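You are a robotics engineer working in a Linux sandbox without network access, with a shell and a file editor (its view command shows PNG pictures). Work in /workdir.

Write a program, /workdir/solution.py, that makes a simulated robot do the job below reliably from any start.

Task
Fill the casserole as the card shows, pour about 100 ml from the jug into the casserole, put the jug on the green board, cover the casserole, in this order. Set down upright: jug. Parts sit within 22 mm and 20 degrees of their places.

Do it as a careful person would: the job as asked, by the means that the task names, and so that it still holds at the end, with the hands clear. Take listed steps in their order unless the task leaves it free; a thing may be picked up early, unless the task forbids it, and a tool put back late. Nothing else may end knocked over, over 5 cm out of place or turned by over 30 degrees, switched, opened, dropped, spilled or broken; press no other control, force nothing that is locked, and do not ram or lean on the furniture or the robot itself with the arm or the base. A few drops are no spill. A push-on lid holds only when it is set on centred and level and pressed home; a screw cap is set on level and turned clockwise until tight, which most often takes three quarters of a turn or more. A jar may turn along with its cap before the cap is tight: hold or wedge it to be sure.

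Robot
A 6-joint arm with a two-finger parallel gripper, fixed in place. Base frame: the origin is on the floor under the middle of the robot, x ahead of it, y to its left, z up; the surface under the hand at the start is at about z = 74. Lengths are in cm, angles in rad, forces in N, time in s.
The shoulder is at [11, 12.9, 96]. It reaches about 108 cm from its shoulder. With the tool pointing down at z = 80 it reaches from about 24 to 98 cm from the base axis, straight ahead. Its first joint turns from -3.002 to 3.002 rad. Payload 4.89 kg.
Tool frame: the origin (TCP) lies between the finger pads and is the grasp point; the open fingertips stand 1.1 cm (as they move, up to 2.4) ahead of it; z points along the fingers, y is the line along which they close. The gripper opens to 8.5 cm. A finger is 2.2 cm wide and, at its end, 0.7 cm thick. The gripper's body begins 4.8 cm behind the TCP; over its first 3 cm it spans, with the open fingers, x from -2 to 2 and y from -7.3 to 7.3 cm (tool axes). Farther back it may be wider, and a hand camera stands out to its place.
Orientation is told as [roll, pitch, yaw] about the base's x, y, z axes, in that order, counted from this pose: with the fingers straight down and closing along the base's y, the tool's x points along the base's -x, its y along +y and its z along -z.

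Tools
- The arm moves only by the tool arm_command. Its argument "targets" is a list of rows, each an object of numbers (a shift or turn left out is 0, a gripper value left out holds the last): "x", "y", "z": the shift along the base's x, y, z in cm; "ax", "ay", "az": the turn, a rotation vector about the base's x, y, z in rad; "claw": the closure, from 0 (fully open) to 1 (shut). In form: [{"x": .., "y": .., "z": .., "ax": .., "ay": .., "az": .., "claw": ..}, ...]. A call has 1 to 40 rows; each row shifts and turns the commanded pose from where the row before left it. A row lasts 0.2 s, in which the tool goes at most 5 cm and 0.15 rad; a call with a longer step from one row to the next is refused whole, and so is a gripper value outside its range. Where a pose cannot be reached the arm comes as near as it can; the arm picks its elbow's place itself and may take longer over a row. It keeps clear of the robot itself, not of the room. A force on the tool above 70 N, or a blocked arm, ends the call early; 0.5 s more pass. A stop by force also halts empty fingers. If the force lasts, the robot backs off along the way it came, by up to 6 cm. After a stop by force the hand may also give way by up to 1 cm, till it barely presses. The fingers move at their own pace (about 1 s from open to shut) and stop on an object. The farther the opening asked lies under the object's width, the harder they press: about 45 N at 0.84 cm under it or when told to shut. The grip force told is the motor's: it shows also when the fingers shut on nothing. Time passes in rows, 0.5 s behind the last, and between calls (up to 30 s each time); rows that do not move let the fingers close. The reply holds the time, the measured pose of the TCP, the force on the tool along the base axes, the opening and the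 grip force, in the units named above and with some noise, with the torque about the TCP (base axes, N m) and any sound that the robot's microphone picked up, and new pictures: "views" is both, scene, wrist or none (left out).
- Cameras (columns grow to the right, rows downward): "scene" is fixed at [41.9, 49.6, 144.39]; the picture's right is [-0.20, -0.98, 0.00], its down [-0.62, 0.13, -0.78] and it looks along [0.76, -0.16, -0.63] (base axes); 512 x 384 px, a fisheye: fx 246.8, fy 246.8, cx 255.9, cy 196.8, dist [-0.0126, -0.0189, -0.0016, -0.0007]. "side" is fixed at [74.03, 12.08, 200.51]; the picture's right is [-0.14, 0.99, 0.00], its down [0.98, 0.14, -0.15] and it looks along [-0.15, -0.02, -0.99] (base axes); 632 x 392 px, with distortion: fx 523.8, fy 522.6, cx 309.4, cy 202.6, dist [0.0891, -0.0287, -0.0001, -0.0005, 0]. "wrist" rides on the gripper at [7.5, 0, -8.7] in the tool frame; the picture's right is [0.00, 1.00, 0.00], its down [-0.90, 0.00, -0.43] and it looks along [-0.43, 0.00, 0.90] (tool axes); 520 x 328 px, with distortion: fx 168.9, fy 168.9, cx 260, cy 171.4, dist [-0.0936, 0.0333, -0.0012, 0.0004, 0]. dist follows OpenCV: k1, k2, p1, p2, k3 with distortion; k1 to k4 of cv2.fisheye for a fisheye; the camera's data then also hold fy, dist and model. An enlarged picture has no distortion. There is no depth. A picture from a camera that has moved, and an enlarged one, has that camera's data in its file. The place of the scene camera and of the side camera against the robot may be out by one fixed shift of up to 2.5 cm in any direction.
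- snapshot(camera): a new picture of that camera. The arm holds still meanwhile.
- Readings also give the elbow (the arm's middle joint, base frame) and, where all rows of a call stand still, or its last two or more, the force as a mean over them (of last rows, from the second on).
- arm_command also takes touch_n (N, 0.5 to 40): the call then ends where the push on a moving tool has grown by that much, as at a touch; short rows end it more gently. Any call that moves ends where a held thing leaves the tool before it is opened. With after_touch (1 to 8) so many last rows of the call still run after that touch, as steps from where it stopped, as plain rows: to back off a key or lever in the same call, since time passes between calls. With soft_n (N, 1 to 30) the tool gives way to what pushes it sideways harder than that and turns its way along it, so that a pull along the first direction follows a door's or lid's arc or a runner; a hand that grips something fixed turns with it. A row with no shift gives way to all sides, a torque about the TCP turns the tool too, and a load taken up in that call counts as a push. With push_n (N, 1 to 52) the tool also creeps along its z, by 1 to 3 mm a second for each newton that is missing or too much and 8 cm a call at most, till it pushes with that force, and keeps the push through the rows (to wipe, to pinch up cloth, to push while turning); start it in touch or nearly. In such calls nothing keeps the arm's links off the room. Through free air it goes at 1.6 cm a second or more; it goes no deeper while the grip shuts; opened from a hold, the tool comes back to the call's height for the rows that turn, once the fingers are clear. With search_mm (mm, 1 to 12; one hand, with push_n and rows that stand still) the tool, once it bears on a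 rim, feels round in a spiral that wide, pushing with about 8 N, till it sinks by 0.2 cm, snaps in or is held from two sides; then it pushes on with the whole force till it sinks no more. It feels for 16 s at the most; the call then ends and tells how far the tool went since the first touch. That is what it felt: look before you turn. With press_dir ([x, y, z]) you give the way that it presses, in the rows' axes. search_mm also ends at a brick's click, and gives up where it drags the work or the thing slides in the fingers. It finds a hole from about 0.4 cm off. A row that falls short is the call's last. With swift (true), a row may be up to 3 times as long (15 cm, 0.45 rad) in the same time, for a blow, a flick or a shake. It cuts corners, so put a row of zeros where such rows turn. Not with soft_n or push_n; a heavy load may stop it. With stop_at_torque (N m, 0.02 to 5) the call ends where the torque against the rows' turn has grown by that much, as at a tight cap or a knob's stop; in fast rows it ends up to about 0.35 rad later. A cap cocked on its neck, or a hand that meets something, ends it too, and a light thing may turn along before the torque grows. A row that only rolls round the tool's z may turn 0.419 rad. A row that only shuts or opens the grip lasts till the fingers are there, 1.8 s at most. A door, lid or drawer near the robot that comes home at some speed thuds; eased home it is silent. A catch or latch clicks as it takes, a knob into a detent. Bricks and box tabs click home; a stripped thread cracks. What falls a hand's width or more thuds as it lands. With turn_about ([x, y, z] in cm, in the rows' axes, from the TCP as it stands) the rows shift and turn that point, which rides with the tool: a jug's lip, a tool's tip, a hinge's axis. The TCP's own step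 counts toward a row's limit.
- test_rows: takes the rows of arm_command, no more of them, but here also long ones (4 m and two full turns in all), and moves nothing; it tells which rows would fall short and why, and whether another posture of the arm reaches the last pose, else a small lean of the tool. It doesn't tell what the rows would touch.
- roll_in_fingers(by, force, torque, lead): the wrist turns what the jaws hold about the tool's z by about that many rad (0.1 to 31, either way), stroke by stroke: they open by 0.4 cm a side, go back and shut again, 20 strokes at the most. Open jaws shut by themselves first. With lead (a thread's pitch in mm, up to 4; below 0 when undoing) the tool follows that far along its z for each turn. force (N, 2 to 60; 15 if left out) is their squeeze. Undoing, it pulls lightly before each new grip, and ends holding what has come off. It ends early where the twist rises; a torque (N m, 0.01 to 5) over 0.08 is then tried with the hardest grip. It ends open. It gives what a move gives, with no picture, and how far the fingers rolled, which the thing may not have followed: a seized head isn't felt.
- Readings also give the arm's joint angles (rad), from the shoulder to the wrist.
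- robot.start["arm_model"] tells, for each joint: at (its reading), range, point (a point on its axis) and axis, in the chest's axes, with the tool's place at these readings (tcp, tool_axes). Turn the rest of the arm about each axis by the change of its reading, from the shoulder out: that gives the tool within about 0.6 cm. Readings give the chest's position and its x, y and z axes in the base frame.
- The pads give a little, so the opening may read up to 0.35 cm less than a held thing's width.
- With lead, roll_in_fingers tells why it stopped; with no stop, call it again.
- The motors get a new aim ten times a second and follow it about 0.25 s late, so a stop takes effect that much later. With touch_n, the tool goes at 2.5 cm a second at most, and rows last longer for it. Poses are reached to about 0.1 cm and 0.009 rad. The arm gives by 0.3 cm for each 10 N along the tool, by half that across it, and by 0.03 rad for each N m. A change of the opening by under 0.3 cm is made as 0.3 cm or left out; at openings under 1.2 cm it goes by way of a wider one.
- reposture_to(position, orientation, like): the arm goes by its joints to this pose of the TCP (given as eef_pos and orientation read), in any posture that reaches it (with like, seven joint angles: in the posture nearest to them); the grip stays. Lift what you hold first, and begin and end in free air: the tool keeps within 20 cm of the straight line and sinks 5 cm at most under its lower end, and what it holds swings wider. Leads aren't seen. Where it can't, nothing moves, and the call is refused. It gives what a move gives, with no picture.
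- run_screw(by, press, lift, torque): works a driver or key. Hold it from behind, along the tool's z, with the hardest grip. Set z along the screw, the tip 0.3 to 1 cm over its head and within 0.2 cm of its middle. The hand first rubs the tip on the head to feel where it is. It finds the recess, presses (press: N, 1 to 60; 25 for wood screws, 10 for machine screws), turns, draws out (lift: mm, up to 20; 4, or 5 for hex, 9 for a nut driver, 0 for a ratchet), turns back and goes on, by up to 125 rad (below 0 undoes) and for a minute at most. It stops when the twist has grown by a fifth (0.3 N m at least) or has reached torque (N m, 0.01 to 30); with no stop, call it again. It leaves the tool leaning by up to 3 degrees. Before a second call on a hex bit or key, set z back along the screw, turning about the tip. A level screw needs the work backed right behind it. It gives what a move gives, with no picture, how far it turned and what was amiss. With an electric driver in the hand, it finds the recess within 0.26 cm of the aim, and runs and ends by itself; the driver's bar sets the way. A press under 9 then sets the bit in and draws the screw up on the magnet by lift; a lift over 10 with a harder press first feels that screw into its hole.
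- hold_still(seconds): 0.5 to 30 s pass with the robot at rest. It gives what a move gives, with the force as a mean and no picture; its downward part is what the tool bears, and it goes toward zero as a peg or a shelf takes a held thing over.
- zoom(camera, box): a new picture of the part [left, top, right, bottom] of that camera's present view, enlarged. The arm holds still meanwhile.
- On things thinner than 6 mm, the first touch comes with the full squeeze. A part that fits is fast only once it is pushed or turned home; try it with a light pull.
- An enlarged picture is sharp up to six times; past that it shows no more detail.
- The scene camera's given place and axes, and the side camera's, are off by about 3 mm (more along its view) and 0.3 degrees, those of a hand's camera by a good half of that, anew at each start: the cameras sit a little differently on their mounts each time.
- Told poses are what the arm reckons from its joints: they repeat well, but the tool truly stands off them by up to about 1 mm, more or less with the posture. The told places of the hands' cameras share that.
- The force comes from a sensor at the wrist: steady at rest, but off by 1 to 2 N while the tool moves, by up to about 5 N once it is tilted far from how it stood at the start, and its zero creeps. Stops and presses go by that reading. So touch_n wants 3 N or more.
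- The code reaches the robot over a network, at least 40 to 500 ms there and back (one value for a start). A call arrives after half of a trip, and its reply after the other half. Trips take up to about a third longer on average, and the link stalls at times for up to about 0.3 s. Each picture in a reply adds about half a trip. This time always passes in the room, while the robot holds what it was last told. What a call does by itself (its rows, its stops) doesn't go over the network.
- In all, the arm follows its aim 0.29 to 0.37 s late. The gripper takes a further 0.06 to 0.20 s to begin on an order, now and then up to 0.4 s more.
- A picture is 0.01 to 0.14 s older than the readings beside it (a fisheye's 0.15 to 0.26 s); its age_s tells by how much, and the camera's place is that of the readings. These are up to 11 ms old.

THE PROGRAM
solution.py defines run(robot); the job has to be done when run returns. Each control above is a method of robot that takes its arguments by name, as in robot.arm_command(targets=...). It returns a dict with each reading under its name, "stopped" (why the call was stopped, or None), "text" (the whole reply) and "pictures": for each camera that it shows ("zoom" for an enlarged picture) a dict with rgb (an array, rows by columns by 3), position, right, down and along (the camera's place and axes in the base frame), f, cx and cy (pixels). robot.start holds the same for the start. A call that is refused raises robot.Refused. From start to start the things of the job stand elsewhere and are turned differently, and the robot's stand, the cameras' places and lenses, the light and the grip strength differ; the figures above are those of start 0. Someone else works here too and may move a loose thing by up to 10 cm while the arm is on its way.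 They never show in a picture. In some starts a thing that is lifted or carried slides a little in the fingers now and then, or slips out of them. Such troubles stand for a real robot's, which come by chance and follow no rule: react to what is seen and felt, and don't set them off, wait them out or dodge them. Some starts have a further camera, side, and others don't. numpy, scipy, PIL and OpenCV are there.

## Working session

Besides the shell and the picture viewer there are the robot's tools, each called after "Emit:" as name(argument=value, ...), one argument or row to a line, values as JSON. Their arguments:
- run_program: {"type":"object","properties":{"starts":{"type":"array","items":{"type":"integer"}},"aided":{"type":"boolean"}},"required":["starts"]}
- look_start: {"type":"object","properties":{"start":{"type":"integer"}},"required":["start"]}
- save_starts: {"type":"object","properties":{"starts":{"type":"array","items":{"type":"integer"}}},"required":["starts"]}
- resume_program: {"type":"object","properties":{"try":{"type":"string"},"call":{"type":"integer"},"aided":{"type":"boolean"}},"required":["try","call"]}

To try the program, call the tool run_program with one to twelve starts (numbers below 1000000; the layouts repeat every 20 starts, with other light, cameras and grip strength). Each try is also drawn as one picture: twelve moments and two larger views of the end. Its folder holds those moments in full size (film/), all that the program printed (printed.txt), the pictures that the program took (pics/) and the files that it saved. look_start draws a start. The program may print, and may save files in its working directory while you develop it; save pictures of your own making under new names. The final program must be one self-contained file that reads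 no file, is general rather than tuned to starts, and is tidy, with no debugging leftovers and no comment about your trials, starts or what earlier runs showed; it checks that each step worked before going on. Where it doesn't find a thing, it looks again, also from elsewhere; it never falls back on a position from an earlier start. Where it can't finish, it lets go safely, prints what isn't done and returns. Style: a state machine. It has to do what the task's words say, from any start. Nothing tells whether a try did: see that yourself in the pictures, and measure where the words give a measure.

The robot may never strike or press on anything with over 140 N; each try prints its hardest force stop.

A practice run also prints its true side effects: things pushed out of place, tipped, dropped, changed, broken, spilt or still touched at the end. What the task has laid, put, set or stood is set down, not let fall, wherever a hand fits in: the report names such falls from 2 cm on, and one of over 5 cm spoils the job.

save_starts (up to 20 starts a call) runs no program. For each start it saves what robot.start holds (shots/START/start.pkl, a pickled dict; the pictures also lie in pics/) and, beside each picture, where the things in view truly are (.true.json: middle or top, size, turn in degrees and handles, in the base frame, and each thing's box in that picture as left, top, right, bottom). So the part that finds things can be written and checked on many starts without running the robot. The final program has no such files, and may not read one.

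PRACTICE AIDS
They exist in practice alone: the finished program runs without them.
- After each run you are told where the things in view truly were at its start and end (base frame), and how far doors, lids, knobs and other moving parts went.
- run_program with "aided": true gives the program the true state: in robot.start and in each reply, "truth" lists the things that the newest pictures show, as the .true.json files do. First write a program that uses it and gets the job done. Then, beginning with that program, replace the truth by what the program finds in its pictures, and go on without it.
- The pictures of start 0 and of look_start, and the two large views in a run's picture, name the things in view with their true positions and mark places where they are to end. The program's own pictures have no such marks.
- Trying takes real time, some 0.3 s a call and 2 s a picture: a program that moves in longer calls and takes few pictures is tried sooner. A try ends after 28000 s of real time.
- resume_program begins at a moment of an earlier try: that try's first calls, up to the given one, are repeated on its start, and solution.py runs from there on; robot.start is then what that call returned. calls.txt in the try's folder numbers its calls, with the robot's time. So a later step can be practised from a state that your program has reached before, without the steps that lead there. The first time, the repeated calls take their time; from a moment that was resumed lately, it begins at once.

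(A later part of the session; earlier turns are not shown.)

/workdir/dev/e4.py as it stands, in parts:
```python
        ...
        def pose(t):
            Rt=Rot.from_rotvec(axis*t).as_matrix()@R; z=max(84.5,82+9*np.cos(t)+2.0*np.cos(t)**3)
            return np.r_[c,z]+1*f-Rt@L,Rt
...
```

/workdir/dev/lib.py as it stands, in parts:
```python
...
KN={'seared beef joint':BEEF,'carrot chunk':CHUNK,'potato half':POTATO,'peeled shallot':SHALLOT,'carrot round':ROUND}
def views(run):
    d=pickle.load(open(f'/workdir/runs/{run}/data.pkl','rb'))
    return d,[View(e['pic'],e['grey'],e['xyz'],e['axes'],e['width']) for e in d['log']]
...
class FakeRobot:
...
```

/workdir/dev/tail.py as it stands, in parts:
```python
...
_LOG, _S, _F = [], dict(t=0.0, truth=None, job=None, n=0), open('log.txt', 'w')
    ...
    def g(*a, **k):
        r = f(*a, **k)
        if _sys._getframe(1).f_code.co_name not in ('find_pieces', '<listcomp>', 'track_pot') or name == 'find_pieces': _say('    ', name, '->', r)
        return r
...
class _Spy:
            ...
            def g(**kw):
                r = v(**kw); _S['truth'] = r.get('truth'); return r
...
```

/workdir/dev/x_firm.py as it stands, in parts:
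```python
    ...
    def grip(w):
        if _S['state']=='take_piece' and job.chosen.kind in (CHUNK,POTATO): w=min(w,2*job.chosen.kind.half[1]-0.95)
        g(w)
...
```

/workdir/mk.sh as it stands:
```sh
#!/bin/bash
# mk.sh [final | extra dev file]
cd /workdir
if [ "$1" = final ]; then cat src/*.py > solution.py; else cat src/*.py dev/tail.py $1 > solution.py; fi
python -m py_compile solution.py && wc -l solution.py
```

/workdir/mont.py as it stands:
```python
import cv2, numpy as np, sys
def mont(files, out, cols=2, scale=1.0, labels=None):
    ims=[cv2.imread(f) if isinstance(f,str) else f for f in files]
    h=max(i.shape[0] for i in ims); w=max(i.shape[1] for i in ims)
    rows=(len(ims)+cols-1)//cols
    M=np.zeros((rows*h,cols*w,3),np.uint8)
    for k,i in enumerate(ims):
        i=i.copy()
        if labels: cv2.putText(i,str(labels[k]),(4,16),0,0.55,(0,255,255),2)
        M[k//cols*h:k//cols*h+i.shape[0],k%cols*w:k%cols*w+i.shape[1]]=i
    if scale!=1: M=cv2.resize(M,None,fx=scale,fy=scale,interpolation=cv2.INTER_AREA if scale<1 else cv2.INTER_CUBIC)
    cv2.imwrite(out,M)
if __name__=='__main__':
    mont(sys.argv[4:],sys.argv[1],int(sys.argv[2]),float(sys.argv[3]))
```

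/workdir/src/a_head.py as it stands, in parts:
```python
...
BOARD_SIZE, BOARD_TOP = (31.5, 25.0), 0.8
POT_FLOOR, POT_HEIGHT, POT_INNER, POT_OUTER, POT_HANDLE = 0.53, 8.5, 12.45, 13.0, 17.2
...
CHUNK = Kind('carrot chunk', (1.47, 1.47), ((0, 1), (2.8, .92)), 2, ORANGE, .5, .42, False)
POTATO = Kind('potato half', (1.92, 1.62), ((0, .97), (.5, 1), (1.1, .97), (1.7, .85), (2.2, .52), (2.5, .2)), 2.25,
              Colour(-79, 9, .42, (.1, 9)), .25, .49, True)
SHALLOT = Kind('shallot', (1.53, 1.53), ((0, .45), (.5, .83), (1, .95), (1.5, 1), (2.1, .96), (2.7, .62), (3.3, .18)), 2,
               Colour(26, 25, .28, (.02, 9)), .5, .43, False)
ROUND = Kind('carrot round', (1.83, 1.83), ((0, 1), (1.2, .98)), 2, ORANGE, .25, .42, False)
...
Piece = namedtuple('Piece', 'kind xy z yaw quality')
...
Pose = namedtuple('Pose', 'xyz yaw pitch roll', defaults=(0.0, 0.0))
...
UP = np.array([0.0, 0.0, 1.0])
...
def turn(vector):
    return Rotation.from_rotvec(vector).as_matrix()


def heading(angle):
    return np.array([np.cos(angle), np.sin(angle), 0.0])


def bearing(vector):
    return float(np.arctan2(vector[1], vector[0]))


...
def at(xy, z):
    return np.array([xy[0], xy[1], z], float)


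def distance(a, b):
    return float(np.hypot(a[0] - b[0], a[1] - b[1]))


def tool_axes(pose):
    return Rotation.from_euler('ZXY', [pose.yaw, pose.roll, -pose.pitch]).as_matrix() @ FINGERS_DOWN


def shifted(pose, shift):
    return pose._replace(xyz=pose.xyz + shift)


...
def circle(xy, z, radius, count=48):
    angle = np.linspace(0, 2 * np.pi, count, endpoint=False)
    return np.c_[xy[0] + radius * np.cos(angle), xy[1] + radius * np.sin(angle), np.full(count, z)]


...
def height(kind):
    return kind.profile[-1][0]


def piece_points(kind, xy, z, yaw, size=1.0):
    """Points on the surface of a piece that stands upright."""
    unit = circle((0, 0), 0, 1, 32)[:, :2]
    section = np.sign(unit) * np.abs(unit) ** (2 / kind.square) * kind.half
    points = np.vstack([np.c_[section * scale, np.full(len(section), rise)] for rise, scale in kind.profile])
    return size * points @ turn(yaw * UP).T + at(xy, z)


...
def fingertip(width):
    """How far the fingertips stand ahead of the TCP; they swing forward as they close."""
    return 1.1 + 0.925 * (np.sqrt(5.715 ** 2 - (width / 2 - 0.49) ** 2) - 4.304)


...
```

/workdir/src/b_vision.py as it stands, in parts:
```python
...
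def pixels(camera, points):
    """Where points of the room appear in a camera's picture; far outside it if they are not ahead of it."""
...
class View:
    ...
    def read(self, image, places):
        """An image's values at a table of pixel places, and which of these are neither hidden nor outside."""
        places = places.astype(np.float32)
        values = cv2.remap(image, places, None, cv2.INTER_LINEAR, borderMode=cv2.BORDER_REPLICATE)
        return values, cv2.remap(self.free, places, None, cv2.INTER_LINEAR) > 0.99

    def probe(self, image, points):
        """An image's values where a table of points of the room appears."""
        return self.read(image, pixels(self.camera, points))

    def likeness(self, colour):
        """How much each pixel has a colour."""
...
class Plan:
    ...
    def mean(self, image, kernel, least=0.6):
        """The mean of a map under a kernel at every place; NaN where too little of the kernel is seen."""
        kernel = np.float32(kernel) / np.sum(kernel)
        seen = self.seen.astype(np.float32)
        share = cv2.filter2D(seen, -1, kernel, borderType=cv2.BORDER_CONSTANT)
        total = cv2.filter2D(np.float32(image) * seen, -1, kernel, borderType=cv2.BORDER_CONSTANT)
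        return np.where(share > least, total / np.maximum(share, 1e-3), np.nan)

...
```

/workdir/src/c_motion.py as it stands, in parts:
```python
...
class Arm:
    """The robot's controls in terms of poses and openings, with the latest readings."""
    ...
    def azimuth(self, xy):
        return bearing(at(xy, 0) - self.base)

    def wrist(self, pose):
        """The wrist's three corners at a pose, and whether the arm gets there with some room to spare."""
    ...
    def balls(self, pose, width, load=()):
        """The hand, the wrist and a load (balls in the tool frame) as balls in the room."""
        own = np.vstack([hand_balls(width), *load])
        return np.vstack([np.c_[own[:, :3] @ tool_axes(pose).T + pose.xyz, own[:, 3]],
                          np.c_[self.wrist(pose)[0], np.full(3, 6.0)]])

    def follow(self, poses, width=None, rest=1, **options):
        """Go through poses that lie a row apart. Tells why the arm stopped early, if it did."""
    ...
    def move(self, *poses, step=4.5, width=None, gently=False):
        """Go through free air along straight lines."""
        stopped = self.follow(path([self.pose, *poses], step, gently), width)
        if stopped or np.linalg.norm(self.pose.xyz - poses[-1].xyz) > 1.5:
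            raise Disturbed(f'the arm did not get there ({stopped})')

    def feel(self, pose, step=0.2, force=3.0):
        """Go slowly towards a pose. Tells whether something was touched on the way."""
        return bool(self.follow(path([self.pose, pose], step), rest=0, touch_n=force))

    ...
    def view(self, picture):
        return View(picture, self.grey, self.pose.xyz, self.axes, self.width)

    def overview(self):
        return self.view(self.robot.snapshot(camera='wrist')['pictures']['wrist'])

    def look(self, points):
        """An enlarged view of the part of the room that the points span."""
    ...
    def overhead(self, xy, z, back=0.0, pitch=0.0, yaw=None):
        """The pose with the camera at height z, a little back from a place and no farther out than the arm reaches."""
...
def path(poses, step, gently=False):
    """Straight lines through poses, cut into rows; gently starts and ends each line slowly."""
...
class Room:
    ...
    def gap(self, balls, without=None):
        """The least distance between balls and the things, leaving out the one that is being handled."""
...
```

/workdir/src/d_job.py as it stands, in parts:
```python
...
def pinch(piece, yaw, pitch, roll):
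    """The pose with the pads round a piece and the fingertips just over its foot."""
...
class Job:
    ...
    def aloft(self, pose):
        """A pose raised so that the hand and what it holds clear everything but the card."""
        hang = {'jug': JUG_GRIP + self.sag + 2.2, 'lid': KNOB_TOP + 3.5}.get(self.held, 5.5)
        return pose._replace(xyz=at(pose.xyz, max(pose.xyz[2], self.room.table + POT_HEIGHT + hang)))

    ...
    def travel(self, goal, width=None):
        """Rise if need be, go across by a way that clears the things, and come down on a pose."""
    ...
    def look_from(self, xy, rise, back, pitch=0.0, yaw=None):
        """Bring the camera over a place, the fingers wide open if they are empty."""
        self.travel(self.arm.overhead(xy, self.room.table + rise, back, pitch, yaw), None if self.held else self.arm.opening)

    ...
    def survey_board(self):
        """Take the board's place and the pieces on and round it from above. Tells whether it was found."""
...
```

```bash
cd /workdir && grep -n -m1 DISTURBED runs/013_start0/log.txt; awk '/STATE recover/{exit} {print}' runs/013_start0/log.txt | tail -22 | cut -c1-260; sed -n 20,36p runs/013_start0/calls.txt | cut -c1-200; python - <<'E'
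exec(open('dev/lib.py').read())
a=Arm(FakeRobot(0))
xy=np.array([60.,-22.]); az=a.azimuth(xy)
for yaw,deg in ((az,0),(az,48),(az,64),(az+2.5,-72)):
    print(deg,a.wrist(Pose(at(xy,80),yaw,np.radians(deg))))
E
```

```text
43:  71.5 DISTURBED the arm did not get there (stopped in row 5: the arm was blocked (forearm on something outside); the commanded pose is now the measured one)
  23.6   # [ 68.48  12.42 115.19] y11 p-0 r0 w8.52/8.52 0.1N [-0.4  0.3 -0.8] 
  23.6    pic 6 lookouts
  23.6      find_board -> [ 76.58 -31.3 ] z74.84 y105 q0.94
  27.9   # [ 73.96 -30.15 106.88] y-24 p-3 r0 w8.52/8.52 0.1N [-0.2  0.3 -0.1] 
  27.9    pic 7 survey_board
  27.9      find_board -> [ 76.54 -31.2 ] z74.84 y105 q0.95
  27.9      find_pieces -> [potato half[ 67.34 -35.  ] z74.84 y116 q0.99, potato half[ 73.54 -33.25] z74.84 y19 q0.97, potato half[ 87.62 -35.88] z74.84 y114 q0.95, potato half[ 85.94 -29.8 ] z74.84 y58 q0.95, potato half[ 79.74 -31.55] z74.84 y135 q0.95, carr
  34.4   # [ 59.99 -22.04  88.07] y-22 p48 r0 w3.16/3.20 0.0N [-0.4 -1.7  0.1] 
  36.5   # [ 59.97 -22.03  81.99] y-22 p48 r0 w3.16/3.20 0.1N [-0.8 -1.6 -0.1] 
  39.2   # [ 59.94 -22.    80.05] y-22 p48 r0 w3.16/3.20 0.1N [-0.9 -1.3 -0.6] stopped in row 9: the force on the tool changed by as much as was asked; the commanded pose now lies on the row's line, as far along as the tool got
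  42.8   # [ 60.06 -22.03  88.08] y-22 p48 r0 w3.16/3.20 0.1N [-0.8 -1.4 -1.1] 
  44.5   # [ 60.04 -21.92  88.03] y-22 p56 r-0 w3.16/3.20 0.0N [-0.7 -1.8 -0.9] 
  46.5   # [ 59.97 -22.06  82.01] y-22 p56 r0 w3.16/3.20 0.0N [-0.7 -2.   0.2] 
  49.2   # [ 59.98 -22.03  80.07] y-22 p56 r0 w3.16/3.20 0.1N [-0.9 -1.9 -0.7] stopped in row 9: the force on the tool changed by as much as was asked; the commanded pose now lies on the row's line, as far along as the tool got
  52.8   # [ 59.98 -21.95  88.03] y-22 p56 r-0 w3.16/3.20 0.1N [-0.9 -1.3 -1.3] 
  54.5   # [ 59.95 -22.01  88.04] y-22 p64 r0 w3.16/3.20 0.0N [-0.7 -2.4 -0.9] 
  56.6   # [ 60.04 -22.03  82.04] y-22 p64 r0 w3.16/3.20 0.1N [-0.9 -2.6 -0.3] 
  59.2   # [ 60.03 -22.03  80.12] y-22 p64 r0 w3.16/3.20 0.0N [-0.8 -1.9 -0.2] stopped in row 8: the force on the tool changed by as much as was asked; the commanded pose now lies on the row's line, as far along as the tool got
  62.8   # [ 60.03 -22.02  88.05] y-22 p64 r0 w3.16/3.20 0.0N [-1.4 -1.8 -0.8] 
  69.4   # [ 60.03 -22.03  88.03] y121 p-72 r-0 w3.16/3.20 0.3N [-1.5 -3.1 -1.3] 
  71.5   # [ 60.01 -21.98  82.71] y121 p-72 r-0 w3.16/3.20 0.0N [-1.5 -3.2 -1.2] stopped in row 5: the arm was blocked (forearm on something outside); the commanded pose is now the measured one
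  71.5 DISTURBED the arm did not get there (stopped in row 5: the arm was blocked (forearm on something outside); the commanded pose is now the measured one)
20 39.2 s arm_command
21 40.7 s hold_still
22 42.8 s arm_command
23 44.5 s arm_command
24 46.5 s arm_command
25 49.2 s arm_command
26 50.7 s hold_still
27 52.8 s arm_command
28 54.5 s arm_command
29 56.6 s arm_command
30 59.2 s arm_command
31 60.7 s hold_still
32 62.8 s arm_command
33 69.4 s arm_command
34 71.5 s arm_command
35 73.4 s arm_command
36 75.3 s arm_command
0 (array([[ 60.  , -22.  , 104.21],
       [ 51.86, -16.2 , 104.21],
       [ 44.08, -27.12, 104.21]]), np.True_)
48 (array([[ 43.34, -15.21,  96.2 ],
       [ 38.18, -10.63,  88.96],
       [ 29.28, -20.66,  88.96]]), np.True_)
64 (array([[ 39.85, -13.79,  90.61],
       [ 36.5 , -10.58,  81.75],
       [ 27.24, -20.28,  81.75]]), np.True_)
-72 (array([[ 48.12,  -2.28,  87.48],
       [ 44.61,  -0.89,  78.22],
       [ 39.66, -13.35,  78.22]]), np.True_)
```

```bash
cd /workdir && cat > dev/x_tip.py <<'E'
def DEV(job):
    def go():
        arm, room = job.arm, job.room
        st = job.find_casserole
        while st != job.decide: st = st()
        for xy, off, deg in (((50, -20), 0, 46), ((50, -20), 0, 54), ((50, -20), 0, 62), ((52, -14), -1.57, -68), ((52, -14), -1.57, -76), ((56, -20), 2.6, -66)):
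          try:
            xy = np.array(xy, float); p = Pose(at(xy, 84), arm.azimuth(xy) + off, np.radians(deg))
            job.travel(job.aloft(p), 3.2); arm.move(p, step=2)
            t = arm.follow(path([arm.pose, shifted(p, -10 * UP)], 0.3), rest=0, touch_n=3.5)
            r = job.arm.robot.snapshot(camera='scene')
            cv2.imwrite(f'c{deg}.png', r['pictures']['scene']['rgb'][..., ::-1])
            r = job.arm.robot.hold_still(seconds=0.5)
            tips = min((tool_axes(p) @ [x, 0, fingertip(3.2)])[2] for x in (-1.1, 1.1)) + arm.pose.xyz[2] - room.table
            print(deg, str(t)[18:75], 'tcp %.2f tips %.2f gap %.2f' % (arm.pose.xyz[2] - room.table, tips, room.gap(arm.balls(arm.pose, 3.2)) - 1), arm.wrist(arm.pose)[0][:, 2], r['ft_force'], r['moment'], r['joint angles'])
            arm.move(job.aloft(p), step=2)
          except Disturbed as e: print(e)
    return go
E
./mk.sh dev/x_tip.py
```

```text
1513 solution.py
```

Emit:
run_program(
  starts=[0],
)

```text
start 0: the program ran to its end; ended at 103 s after 44 calls; force stops 0; side effects: none; picture: runs/014_start0/film.png
truly, at the start (base frame, cm): casserole middle [69.1, 12.6, 78.3], turned -93.0 degrees; seared beef joint middle [66.6, -20.4, 76.7], turned 19.0 degrees; seared beef joint middle [79.1, -16.9, 76.7], turned 13.0 degrees; carrot chunk middle [70.8, -46.9, 76.2], turned 73.0 degrees; carrot chunk middle [76.9, -45.2, 76.2], turned 19.0 degrees; carrot chunk middle [83.1, -43.5, 76.2], turned 159.0 degrees; carrot chunk middle [89.2, -41.8, 76.2], turned 68.0 degrees; carrot chunk middle [69.1, -40.9, 76.2], turned 61.0 degrees; potato half middle [67.4, -34.8, 76.0], turned 107.0 degrees; potato half middle [73.5, -33.1, 76.0], turned -163.0 degrees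; potato half middle [79.7, -31.4, 76.0], turned 131.0 degrees; potato half middle [85.9, -29.6, 76.0], turned 52.0 degrees; potato half middle [87.6, -35.7, 76.0], turned 122.0 degrees; peeled shallot middle [75.2, -39.1, 76.4], turned 22.0 degrees; peeled shallot middle [81.4, -37.4, 76.4], turned 103.0 degrees; carrot round middle [65.6, -28.3, 75.4], turned 129.0 degrees
truly, at the end (base frame, cm): casserole middle [69.1, 12.6, 78.3], turned -93.0 degrees; seared beef joint middle [66.6, -20.4, 76.7], turned 19.0 degrees; seared beef joint middle [79.1, -16.9, 76.7], turned 13.0 degrees; carrot chunk middle [70.8, -46.9, 76.2], turned 73.0 degrees; carrot chunk middle [76.9, -45.2, 76.2], turned 19.0 degrees; carrot chunk middle [83.1, -43.5, 76.2], turned 159.0 degrees; carrot chunk middle [89.2, -41.8, 76.2], turned 68.0 degrees; carrot chunk middle [69.1, -40.9, 76.2], turned 61.0 degrees; potato half middle [67.4, -34.8, 76.0], turned 107.0 degrees; potato half middle [73.5, -33.1, 76.0], turned -163.0 degrees; potato half middle [79.7, -31.4, 76.0], turned 131.0 degrees; potato half middle [85.9, -29.6, 76.0], turned 52.0 degrees; potato half middle [87.6, -35.7, 76.0], turned 122.0 degrees; peeled shallot middle [75.2, -39.1, 76.4], turned 22.0 degrees; peeled shallot middle [81.4, -37.4, 76.4], turned 103.0 degrees; carrot round middle [65.6, -28.3, 75.4], turned 129.0 degrees
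46  the force on the tool changed by as much as was asked; t tcp 2.36 tips -0.03 gap 0.12 [93.16 86.31 86.31] [-0.3, -1.3, 0.0] [0.18, -0.02, 0.15] [-0.873, 0.859, 0.0, 2.581, 4.194, 1.255, -0.321]
54  tcp 6.10 tips 3.86 gap 2.87 [94.26 86.5  86.5 ] [-0.5, -1.3, -0.2] [0.18, -0.03, 0.19] [-0.915, 0.871, 0.0, 2.62, 4.377, 1.182, -0.298]
62  tcp 10.03 tips 7.98 gap 5.10 [95.35 86.8  86.8 ] [-0.9, -2.1, -0.3] [0.21, -0.05, 0.31] [-0.946, 0.874, 0.0, 2.644, 4.545, 1.119, -0.255]
-68  the force on the tool changed by as much as was asked; t tcp 1.85 tips -0.03 gap 0.08 [84.84 93.32 93.32] [-1.3, -1.1, 2.2] [-0.1, 0.03, -0.08] [-0.99, 0.716, 0.0, 1.948, 1.651, 0.771, 0.419]
-76  the force on the tool changed by as much as was asked; t tcp 3.08 tips 1.46 gap 1.52 [83.06 92.37 92.37] [-1.7, -1.4, 1.4] [-0.09, 0.02, -0.15] [-1.004, 0.763, 0.0, 1.881, 1.442, 0.738, 0.279]
the arm did not get there (None)
```

```bash
cd /workdir && cat > dev/x_tip.py <<'E'
def DEV(job):
    arm, room = job.arm, job.room
    def truth(kind, xy):
        arm.overview()
        T = [t for t in _S['truth'] if kind.name.split()[-1] in t['name']]
        t = min(T, key=lambda t: distance(t['centre'], xy)); return np.array(t['centre'][:2]), t
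    def mv(kind, xy, z, yaw, p1, xy2, z2, yaw2, p2, drag=0, press=0.25, squeeze=None):
        take = pinch(Piece(kind, xy, z, 0, 1), yaw, np.radians(p1), 0)
        put = pinch(Piece(kind, xy2, z2, 0, 1), yaw2, np.radians(p2), 0)
        job.travel(job.aloft(take), 2 * kind.half[1] + 1.8); arm.move(shifted(take, 3.5 * UP), step=3); arm.move(take, step=1)
        arm.grip(2 * kind.half[1] - (squeeze or kind.squeeze)); w = arm.width, arm.squeeze
        arm.move(job.aloft(take), step=3); job.travel(job.aloft(put)); arm.move(shifted(put, 2 * UP), step=3)
        arm.feel(shifted(put, -UP), step=0.25); dz = arm.pose.xyz[2] - put.xyz[2]
        if drag:
            arm.move(shifted(arm.pose, -press * UP), step=0.5); f0 = arm.force.copy()
            arm.move(shifted(arm.pose, -drag * heading(yaw2)), step=0.3)
            print('   dragged', f0, arm.force, truth(kind, xy2)[1]['tilt'])
        else: print('   held', truth(kind, xy2)[1]['tilt'])
        arm.grip(arm.width + 1.5); arm.move(job.aloft(put), step=3)
        job.look_from(xy2, 25, 8)
        xy, t = truth(kind, xy2); print(kind.name, p1, p2, 'w%.2f %.0fN dz %.2f' % (*w, dz), t['centre'], t['tilt'], t['yaw'])
        return xy, t
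    def shots(xy, z, yaws, pot=False):
        for off in yaws:
            yaw = arm.azimuth(xy) + off
            for back, aside in ((0, 0), (11, 12), (11, -12), (-8, 0)):
                c = room.pot.xy * 0.6 + xy * 0.4 if pot else xy
                k = 0.7 if pot else 1
                p = arm.overhead(c + k * aside * heading(yaw + np.pi / 2)[:2], 74 + (25 if pot else 23), k * back, 0, yaw)
                job.travel(p, arm.opening); arm.look(circle(xy, z + 1.4, 4.5))
    def go():
        st = job.find_casserole
        while st != job.decide: st = st()
        job.survey_board()
        for r in (33, 30, 27):
            for z in (77.5,):
                p = Pose(at(arm.base + r * heading(-0.4), z), -0.4)
                rows = [dict(zip('xyz', map(float, at(p.xyz, 90) - arm.pose.xyz)), az=float(p.yaw - arm.pose.yaw)), dict(z=z - 90)]
                print(r, np.linalg.norm(arm.wrist(p)[0][2] - arm.base).round(1), arm.robot.test_rows(targets=rows)['text'][:150])
        S = np.array([54., -24.]); az = arm.azimuth(S); side = az - 1.57; T = room.table; B = T + BOARD_TOP
        for kind, xy0, yaw0, inpot in ((POTATO, (67.4, -34.8), np.radians(107 - 180), (66, 5)), (CHUNK, (69.1, -40.9), -0.5, (66, 20)), (SHALLOT, (75.2, -39.1), -0.5, (76, 12))):
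            xy, t = mv(kind, np.array(xy0), B, yaw0, 0, S, T, side, 0)
            shots(xy, T, (0, 0.9))
            xy, t = mv(kind, xy, T, side, -45, S, T, side, 45)
            shots(xy, T, (0, 0.8, -0.5))
            if kind is POTATO:
                for drag, press in ((2, 0.25), (3, 0.4), (3, 0.6)):
                    xy, t = mv(kind, xy, T, side, -58, S, T, side, 46, drag, press)
                    if t['tilt'] < 20: xy, t = mv(kind, xy, T, side, -45, S, T, side, 45)
            xy, t = mv(kind, xy, T, side, 0, np.array(inpot), T + POT_FLOOR, side + 0.6, 0)
            shots(xy, T + POT_FLOOR, (0, 0.8), True)
    def safe():
        try: go()
        except Disturbed as e: print(e)
    return safe
E
./mk.sh dev/x_tip.py
```

```text
1550 solution.py
```

Emit:
run_program(
  starts=[0],
  aided=true,
)

```text
start 0: the program ran to its end; ended at 718 s after 363 calls; force stops 0; side effects: none; picture: runs/015_start0/film.png
truly, at the start (base frame, cm): casserole middle [69.1, 12.6, 78.3], turned -93.0 degrees; seared beef joint middle [66.6, -20.4, 76.7], turned 19.0 degrees; seared beef joint middle [79.1, -16.9, 76.7], turned 13.0 degrees; carrot chunk middle [70.8, -46.9, 76.2], turned 73.0 degrees; carrot chunk middle [76.9, -45.2, 76.2], turned 19.0 degrees; carrot chunk middle [83.1, -43.5, 76.2], turned 159.0 degrees; carrot chunk middle [89.2, -41.8, 76.2], turned 68.0 degrees; carrot chunk middle [69.1, -40.9, 76.2], turned 61.0 degrees; potato half middle [67.4, -34.8, 76.0], turned 107.0 degrees; potato half middle [73.5, -33.1, 76.0], turned -163.0 degrees; potato half middle [79.7, -31.4, 76.0], turned 131.0 degrees; potato half middle [85.9, -29.6, 76.0], turned 52.0 degrees; potato half middle [87.6, -35.7, 76.0],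 turned 122.0 degrees; peeled shallot middle [75.2, -39.1, 76.4], turned 22.0 degrees; peeled shallot middle [81.4, -37.4, 76.4], turned 103.0 degrees; carrot round middle [65.6, -28.3, 75.4], turned 129.0 degrees
truly, at the end (base frame, cm): casserole middle [69.1, 12.3, 78.3], turned -94.0 degrees; seared beef joint middle [67.0, -20.4, 76.7], turned 20.0 degrees; seared beef joint middle [79.1, -16.9, 76.7], turned 13.0 degrees; carrot chunk middle [70.8, -46.9, 76.2], turned 73.0 degrees; carrot chunk middle [76.9, -45.2, 76.2], turned 19.0 degrees; carrot chunk middle [83.1, -43.5, 76.2], turned 159.0 degrees; carrot chunk middle [89.2, -41.8, 76.2], turned 68.0 degrees; carrot chunk middle [66.3, 20.0, 75.9], turned 9.0 degrees; potato half middle [66.3, 4.1, 75.9], turned -11.0 degrees; potato half middle [73.5, -33.1, 76.0], turned -163.0 degrees; potato half middle [79.7, -31.4, 76.0], turned 131.0 degrees; potato half middle [85.9, -29.6, 76.0], turned 52.0 degrees; potato half middle [87.6, -35.7, 76.0], turned 122.0 degrees; peeled shallot middle [76.0, 12.8, 75.9], turned 29.0 degrees; peeled shallot middle [81.4, -37.4, 76.4], turned 103.0 degrees; carrot round middle [65.6, -28.3, 75.4], turned 129.0 degrees
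33 20.9 every row is in reach
30 17.8 every row is in reach
27 14.6 every row is in reach
   held 0
potato half 0 0 w3.16 13N dz 0.01 [54.0, -24.0, 75.2] 0 63.0
   held 90
potato half -45 45 w3.16 15N dz 0.20 [54.7, -22.2, 75.2] 180 -85.0
   dragged [-1.6 -1.   4. ] [-1.7 -3.2  3.9] 76
potato half -58 46 w3.41 22N dz 0.33 [54.6, -25.0, 75.3] 157 -30.0
   dragged [-2.4 -1.2  8.9] [-2.5 -5.   9.8] 52
potato half -58 46 w3.76 38N dz 0.33 [55.6, -20.9, 75.2] 0 -25.0
   held 90
potato half -45 45 w3.76 39N dz 0.04 [54.2, -24.3, 75.4] 103 -27.0
   dragged [-3.4 -0.8 15.5] [-3.  -6.9 15.1] 152
potato half -58 46 w3.72 43N dz -0.20 [55.1, -21.8, 75.3] 157 -36.0
   held 157
potato half 0 0 w3.72 43N dz 1.88 [65.9, 4.1, 75.9] 157 -11.0
   held 0
carrot chunk 0 0 w2.96 17N dz 0.06 [54.1, -24.0, 75.4] 0 -27.0
   held 92
carrot chunk -45 45 w2.92 15N dz -0.41 [53.6, -24.4, 75.4] 92 -27.0
   held 92
carrot chunk 0 0 w2.92 12N dz 0.04 [66.1, 20.0, 75.9] 92 8.0
   held 0
shallot 0 0 w2.89 8N dz 0.01 [54.0, -24.1, 75.6] 0 -66.0
   held 89
shallot -45 45 w2.92 7N dz -0.27 [53.7, -24.4, 75.5] 86 -31.0
   held 86
shallot 0 0 w2.83 6N dz 1.18 [76.0, 12.8, 75.9] 113 29.0
```

```bash
cd /workdir && python - <<'E'
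exec(open('dev/lib.py').read())
d,V=views('015_start0'); L=d['log']
idx=[i for i,e in enumerate(L) if e['by']=='shots']; print(len(idx), idx[::4])
G=[idx[k:k+4] for k in range(0,len(idx),4)]
sel=[G[k] for k in (0,2,5,7,9,12,14,16,19)]
ims=[cv2.resize(L[i]['pic']['rgb'][...,::-1],(260,164)) for g in sel for i in g[:3]]
mont(ims,'v/a.png',6,1)
E
```

```text
84 [10, 14, 20, 24, 28, 42, 46, 52, 56, 62, 66, 70, 76, 80, 86, 90, 96, 100, 104, 110, 114]
```

View /workdir/v/a.png

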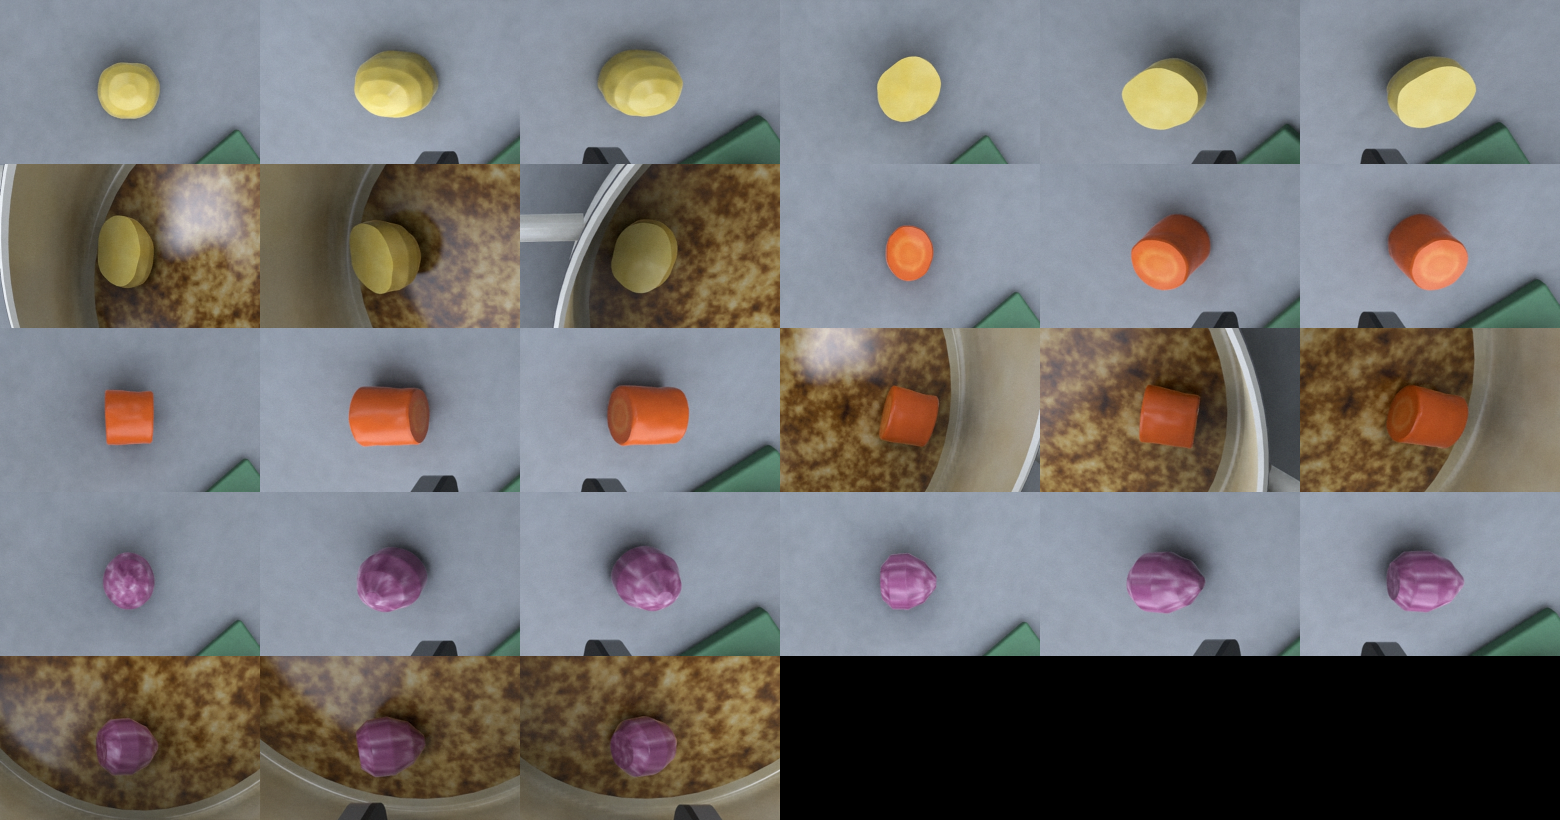

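```bash
cd /workdir && cat > dev/t19.py <<'E'
exec(open('dev/lib.py').read())
def body(kind):
    return piece_points(kind,(0,0),-height(kind)/2,0)
def outline_evidence(view, places, normals, reach, inside, strong):
    lines = places[:, None] + normals[:, None] * np.arange(-reach, reach + 1)[None, :, None]
    colour, seen = view.read(view.colour, lines)
    seen = cv2.erode(seen.astype(np.uint8), np.ones((1, 5), np.uint8)) > 0
    edge = np.tanh(np.linalg.norm(gaussian_filter1d(colour, 1.2, axis=1, order=1), axis=2) * 5 / strong)
    if inside is not None:
        falls = -gaussian_filter1d(view.read(inside, lines)[0], 1.5, axis=1, order=1) * 5
        edge = 0.6 * edge + 0.6 * np.clip(falls, -1, 1)
    return edge, seen
def contour(view, colour, centre):
    """outline points round the centre"""
    middle=pixels(view.camera,centre)
    ray=(centre-view.eye); ray/=np.linalg.norm(ray)
    u=np.cross(ray,view.camera['down']); u/=np.linalg.norm(u); v=np.cross(ray,u)
    ang=np.linspace(0,2*np.pi,48,endpoint=False); rad=np.arange(0.4,3.2,0.03)
    pts=centre+rad[None,:,None]*(np.cos(ang)[:,None]*u+np.sin(ang)[:,None]*v)[:,None]
    col,seen=view.probe(view.colour,pts); like,_=view.probe(view.likeness(colour),pts)
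    edge=np.tanh(np.linalg.norm(gaussian_filter1d(col,1.2,axis=1,order=1),axis=2)*12)
    score=0.5*edge+np.cumsum(like-0.4,1)*0.03*3
    score=np.where(seen,score,0)
    # circular dp
    jump=-(np.subtract.outer(rad,rad)/0.25)**2*0.3
    tot=np.zeros(len(rad)); back=[]
    for row in np.vstack([score]*3):
        m=tot[None]+jump; back.append(m.argmax(1)); tot=m.max(1)+row
    k=tot.argmax(); ks=[]
    for b in back[::-1]: ks.append(k); k=b[k]
    ks=np.array(ks[::-1][48:96]); r=np.arange(48)
    return pts[r,ks][seen[r,ks]&seen[r,np.minimum(ks+3,len(rad)-1)]]
from scipy.optimize import least_squares
def fit(views,kind,centre,contours=None):
    B=body(kind)
    if contours is None:
        for it in range(2):
            contours=[contour(v,kind.colour,centre) for v in views]
            A=[np.eye(3)-np.outer(*[(c.mean(0)-v.eye)/np.linalg.norm(c.mean(0)-v.eye)]*2) for v,c in zip(views,contours)]
            centre=np.linalg.solve(sum(A),sum(a@v.eye for a,v in zip(A,views)))
    planes=[]
    for v,c in zip(views,contours):
        n=np.cross(np.roll(c,-1,0)-np.roll(c,1,0),c-v.eye); n/=np.linalg.norm(n,axis=1)[:,None]
        n*=np.sign(((c-c.mean(0))*n).sum(1))[:,None]
        planes.append(np.c_[n,((c-centre)*n).sum(1)])
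    P=np.vstack(planes)
    def res(p): return np.r_[((P[:,:3]@turn(p[3:6]))@B.T).max(1)*(1+p[6])+P[:,:3]@p[:3]-P[:,3], p[6]*8]
    out=[]
    for R in Rotation.create_group('O'):
        r=least_squares(res,np.r_[0,0,0,R.as_rotvec(),0],loss='cauchy',f_scale=0.08,max_nfev=25,diff_step=None,x_scale=1.)
        M=turn(r.x[3:6]); out.append((np.sqrt(2*r.cost/len(P)),np.degrees(np.arccos(M[2,2])),np.degrees(bearing(M[:,2])),centre+r.x[:3],r.x[6]))
    return sorted(out,key=itemgetter(0)),contours
if __name__=='__main__':
  d,V=views('015_start0'); L=d['log']
  idx=[i for i,e in enumerate(L) if e['by']=='shots']
  G=[idx[k:k+4] for k in range(0,len(idx),4)]; ims=[]
  for gi,g in enumerate(G):
    kind=[POTATO,CHUNK,SHALLOT][gi//7]
    c=np.array(L[g[0]]['pic']['position']); T=[t for t in L[g[0]]['truth'] if KN.get(t['name']) is kind]
    t=min(T,key=lambda t:distance(t['centre'],c)); vs=[V[i] for i in g[:3]]
    t0=time.time(); out,cs=fit(vs,kind,np.array(t['centre'])+[0.4,-0.3,0.3]); b=out[0]
    sym=(lambda a:min(a,180-a)) if kind is CHUNK else (lambda a:a)
    alt=next((o for o in out if abs(sym(o[1])-sym(b[1]))>35),(9,0))
    print(gi,kind.name,'true',t['tilt'],t['yaw'],'| fit rms %.3f tilt %.0f dir %.0f'%b[:3],b[3]-t['centre'],'s%.2f'%b[4],'| alt %.3f tilt %.0f'%alt[:2],'%.1fs'%(time.time()-t0), 'round %.3f'%fit(vs,ROUND,b[3],cs)[0][0][0] if kind is CHUNK else '')
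    if gi in (2,5,6,12,19,20):
      for v,c in zip(vs,cs):
        im=v.camera['rgb'][...,::-1].copy()
        for q in pixels(v.camera,c): cv2.circle(im,tuple(map(int,q)),2,(255,0,0),-1)
        ims.append(cv2.resize(im,(260,200)))
  mont(ims,'v/a.png',6,1)
E
python dev/t19.py
```

```text
0 potato half true 0 63.0 | fit rms 0.028 tilt 3 dir -54 [ 0.04 -0.12  0.25] s-0.00 | alt 0.040 tilt 178 0.9s 
1 potato half true 0 63.0 | fit rms 0.035 tilt 3 dir 80 [ 0.06 -0.06  0.24] s-0.00 | alt 0.042 tilt 171 1.0s 
2 potato half true 180 -85.0 | fit rms 0.035 tilt 175 dir -134 [-0.09 -0.1   0.22] s-0.01 | alt 0.042 tilt 17 0.7s 
3 potato half true 180 -85.0 | fit rms 0.036 tilt 172 dir -14 [ 0.09 -0.05  0.13] s-0.01 | alt 0.036 tilt 21 0.8s 
4 potato half true 180 -85.0 | fit rms 0.029 tilt 178 dir -127 [-0.08 -0.07  0.21] s-0.01 | alt 0.040 tilt 35 0.8s 
5 potato half true 157 -11.0 | fit rms 0.034 tilt 160 dir 80 [ 0.03 -0.08 -0.05] s0.01 | alt 0.048 tilt 37 0.9s 
6 potato half true 157 -11.0 | fit rms 0.028 tilt 156 dir 88 [ 0.02 -0.02  0.03] s0.01 | alt 0.042 tilt 17 0.7s 
7 carrot chunk true 0 -27.0 | fit rms 0.047 tilt 178 dir 174 [-0.09 -0.    0.03] s-0.04 | alt 0.087 tilt 89 0.6s round 0.078
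8 carrot chunk true 0 -27.0 | fit rms 0.048 tilt 1 dir -130 [-0.01  0.01  0.17] s-0.01 | alt 0.084 tilt 87 0.6s round 0.081
9 carrot chunk true 92 -27.0 | fit rms 0.034 tilt 93 dir 62 [-0.03 -0.03  0.12] s-0.02 | alt 0.078 tilt 159 0.8s round 0.085
10 carrot chunk true 92 -27.0 | fit rms 0.040 tilt 92 dir 63 [-0.02 -0.03  0.13] s-0.02 | alt 0.080 tilt 0 0.8s round 0.084
11 carrot chunk true 92 -27.0 | fit rms 0.036 tilt 91 dir 63 [-0.04 -0.01  0.15] s-0.02 | alt 0.082 tilt 8 0.5s round 0.088
12 carrot chunk true 92 8.0 | fit rms 0.082 tilt 87 dir -78 [ 0.02 -0.1   0.25] s-0.04 | alt 0.094 tilt 19 1.0s round 0.093
13 carrot chunk true 92 8.0 | fit rms 0.080 tilt 90 dir 99 [-0.06 -0.03  0.26] s-0.00 | alt 0.094 tilt 26 0.6s round 0.097
14 shallot true 0 -66.0 | fit rms 0.039 tilt 179 dir 17 [-0.05 -0.03 -0.29] s0.01 | alt 0.044 tilt 16 0.7s 
15 shallot true 0 -66.0 | fit rms 0.039 tilt 178 dir 4 [-0.01 -0.03 -0.33] s0.02 | alt 0.045 tilt 14 0.7s 
16 shallot true 86 -31.0 | fit rms 0.053 tilt 93 dir 77 [-0.09 -0.17  0.16] s-0.00 | alt 0.057 tilt 149 1.1s 
17 shallot true 86 -31.0 | fit rms 0.052 tilt 84 dir 49 [-0.01 -0.16  0.09] s0.00 | alt 0.054 tilt 170 0.7s 
18 shallot true 86 -31.0 | fit rms 0.060 tilt 85 dir 75 [-0.08 -0.12  0.24] s-0.00 | alt 0.063 tilt 12 0.7s 
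19 shallot true 113 29.0 | fit rms 0.054 tilt 100 dir 94 [ 0.08 -0.14  0.21] s-0.01 | alt 0.056 tilt 32 0.9s 
20 shallot true 113 29.0 | fit rms 0.045 tilt 93 dir 103 [ 0.01 -0.15  0.35] s-0.03 | alt 0.056 tilt 38 0.9s 
```

View /workdir/v/a.png

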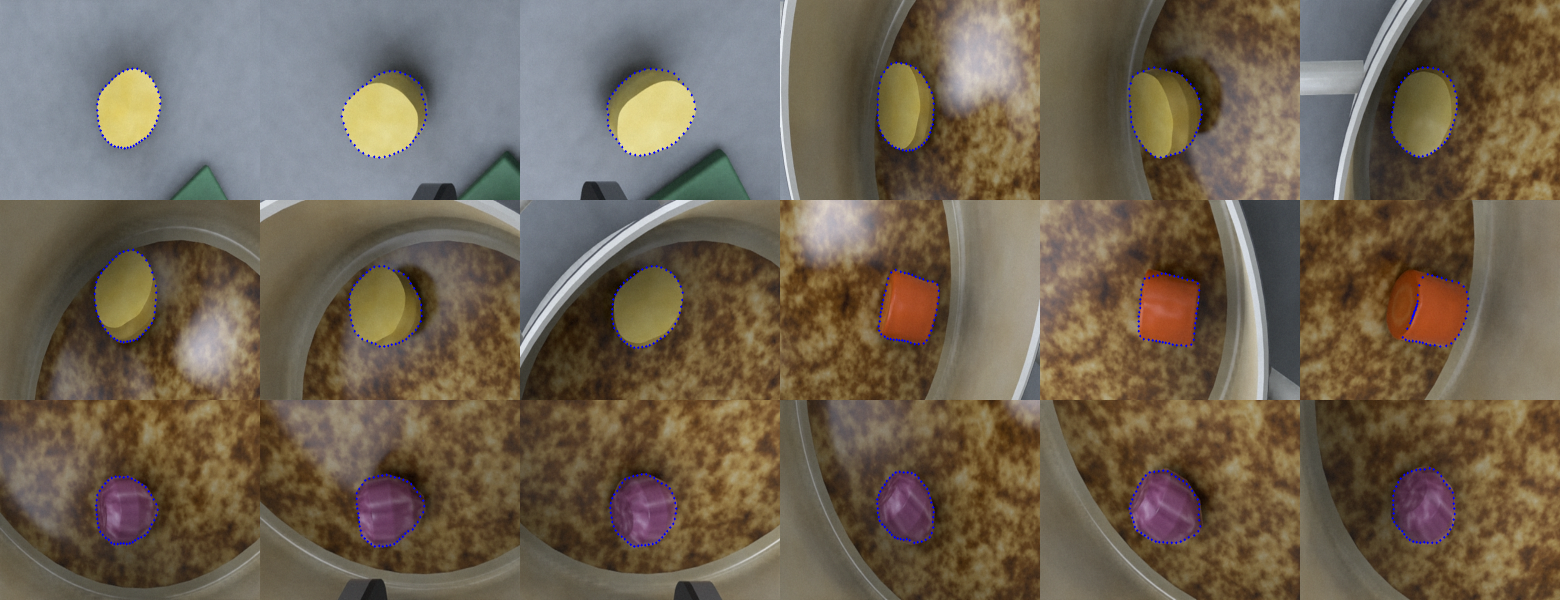

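```bash
cd /workdir && cat > dev/t20.py <<'E'
__name__='x'
exec(open('dev/t19.py').read())
d,V=views('015_start0'); L=d['log']
idx=[i for i,e in enumerate(L) if e['by']=='shots']
G=[idx[k:k+4] for k in range(0,len(idx),4)]
def planes(views,kind,centre):
    for it in range(2):
        contours=[contour(v,kind.colour,centre) for v in views]
        A=[np.eye(3)-np.outer(*[(c.mean(0)-v.eye)/np.linalg.norm(c.mean(0)-v.eye)]*2) for v,c in zip(views,contours)]
        centre=np.linalg.solve(sum(A),sum(a@v.eye for a,v in zip(A,views)))
    out=[]
    for v,c in zip(views,contours):
        n=np.cross(np.roll(c,-1,0)-np.roll(c,1,0),c-v.eye); n/=np.linalg.norm(n,axis=1)[:,None]
        n*=np.sign(((c-c.mean(0))*n).sum(1))[:,None]
        out.append(np.c_[n,(c*n).sum(1)])
    return np.vstack(out)
for ki,kind in enumerate([POTATO,CHUNK,SHALLOT]):
    data=[]
    for gi in range(ki*7,ki*7+7):
        if gi in (12,13): continue
        g=G[gi]; c=np.array(L[g[0]]['pic']['position']); T=[t for t in L[g[0]]['truth'] if KN.get(t['name']) is kind]
        t=min(T,key=lambda t:distance(t['centre'],c)); P=planes([V[i] for i in g],kind,np.array(t['centre']))
        dirs={0:0,1:0,2:0,3:0,4:0,5:84,6:84,7:0,8:0,9:62,10:62,11:62,14:0,15:0,16:60,17:60,18:60,19:110,20:110}[gi]
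        best=None
        for spin in (0,45,90,135):
            R=turn(np.radians(t['tilt'])*heading(np.radians(dirs+90)))@turn(np.radians(spin)*UP); B=body(kind)
            r=least_squares(lambda p:((P[:,:3]@turn(p[3:6]))@B.T).max(1)+P[:,:3]@p[:3]-P[:,3],np.r_[t['centre'],Rotation.from_matrix(R).as_rotvec()],loss='cauchy',f_scale=.08)
            if best is None or r.cost<best.cost: best=r
        data.append((P,best.x if kind is not SHALLOT else np.r_[t['centre'],Rotation.from_matrix(R).as_rotvec()],t))
    hs={0:[0,.25,.7,1.2,1.7,2.1,2.45],1:[0,.15,1.4,2.65,2.8],2:[0,.3,.8,1.4,2.0,2.5,3.2]}[ki]
    p0=np.r_[np.interp(hs,*np.array(kind.profile).T),hs[-1],kind.half[0]/kind.half[1],kind.square]; n=len(hs)
    def mk(q): return kind._replace(profile=tuple(zip(np.array(hs)*q[n]/hs[-1],q[:n])),half=(kind.half[1]*(q[n+1] if ki==0 else 1),kind.half[1]),square=q[n+2] if ki==0 else 2)
    def res(x):
        B=body(mk(x)); out=[(x[:n+3]-p0)*0.05]
        for k,(P,_,t) in enumerate(data):
            p=x[n+3+6*k:n+9+6*k]; M=turn(p[3:6])
            out+=[((P[:,:3]@M)@B.T).max(1)+P[:,:3]@p[:3]-P[:,3],[(np.arccos(M[2,2]*.9999)-np.radians(t['tilt']))*1.0]]
        return np.concatenate(out)
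    r=least_squares(res,np.concatenate([p0]+[x for _,x,_ in data]),loss='cauchy',f_scale=.08,max_nfev=60)
    k=mk(r.x); print(kind.name,np.array(k.profile).round(2).tolist(),k.half,k.square,'rms',np.sqrt(2*r.cost/len(r.fun)))
    for j,(P,_,t) in enumerate(data):
        p=r.x[n+3+6*j:n+9+6*j]; M=turn(p[3:6]); print('   ',t['tilt'],p[:3]-t['centre'],'low %.2f'%((body(k)@M.T)[:,2].min()+p[2]),'dir %.0f'%np.degrees(bearing(M[:,2])))
E
python dev/t20.py
```

```text
potato half [[0.0, 0.96], [0.28, 0.97], [0.78, 0.99], [1.33, 0.94], [1.89, 0.8], [2.33, 0.57], [2.72, 0.25]] (np.float64(1.9287727068607476), 1.62) 2.232419017920163 rms 0.040975529574145624
    0 [ 0.06 -0.14  0.3 ] low 73.98 dir -43
    0 [ 0.13 -0.08  0.27] low 73.90 dir 1
    180 [-0.03 -0.1   0.09] low 73.91 dir -77
    180 [ 0.06 -0.08  0.08] low 73.87 dir -29
    180 [-0.02 -0.08  0.11] low 73.93 dir -34
    157 [ 0.05 -0.02 -0.02] low 74.47 dir 78
    157 [0.06 0.03 0.  ] low 74.50 dir 82
carrot chunk [[0.0, 0.98], [0.15, 0.96], [1.39, 0.98], [2.64, 0.93], [2.79, 0.81]] (1.47, 1.47) 2 rms 0.044682395798978466
    0 [-0.04 -0.02  0.22] low 74.19 dir -28
    0 [-0.02 -0.01  0.21] low 74.18 dir 158
    92 [-0.02 -0.01  0.13] low 74.09 dir 62
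    92 [-0.01 -0.01  0.14] low 74.10 dir 63
    92 [-0.02 -0.01  0.12] low 74.07 dir 63
shallot [[0.0, 0.64], [0.3, 0.84], [0.81, 0.98], [1.42, 1.0], [2.02, 0.86], [2.53, 0.71], [3.24, 0.2]] (1.53, 1.53) 2 rms 0.03857732949428573
    0 [-0.03 -0.05  0.23] low 74.18 dir -25
    0 [ 0.01 -0.01  0.2 ] low 74.15 dir 44
    86 [-0.01 -0.07  0.18] low 74.12 dir 63
    86 [ 0.01 -0.03  0.14] low 74.09 dir 64
    86 [-0.03 -0.04  0.19] low 74.10 dir 65
    113 [ 0.03 -0.02  0.16] low 74.70 dir 96
    113 [0.03 0.02 0.19] low 74.72 dir 97
```

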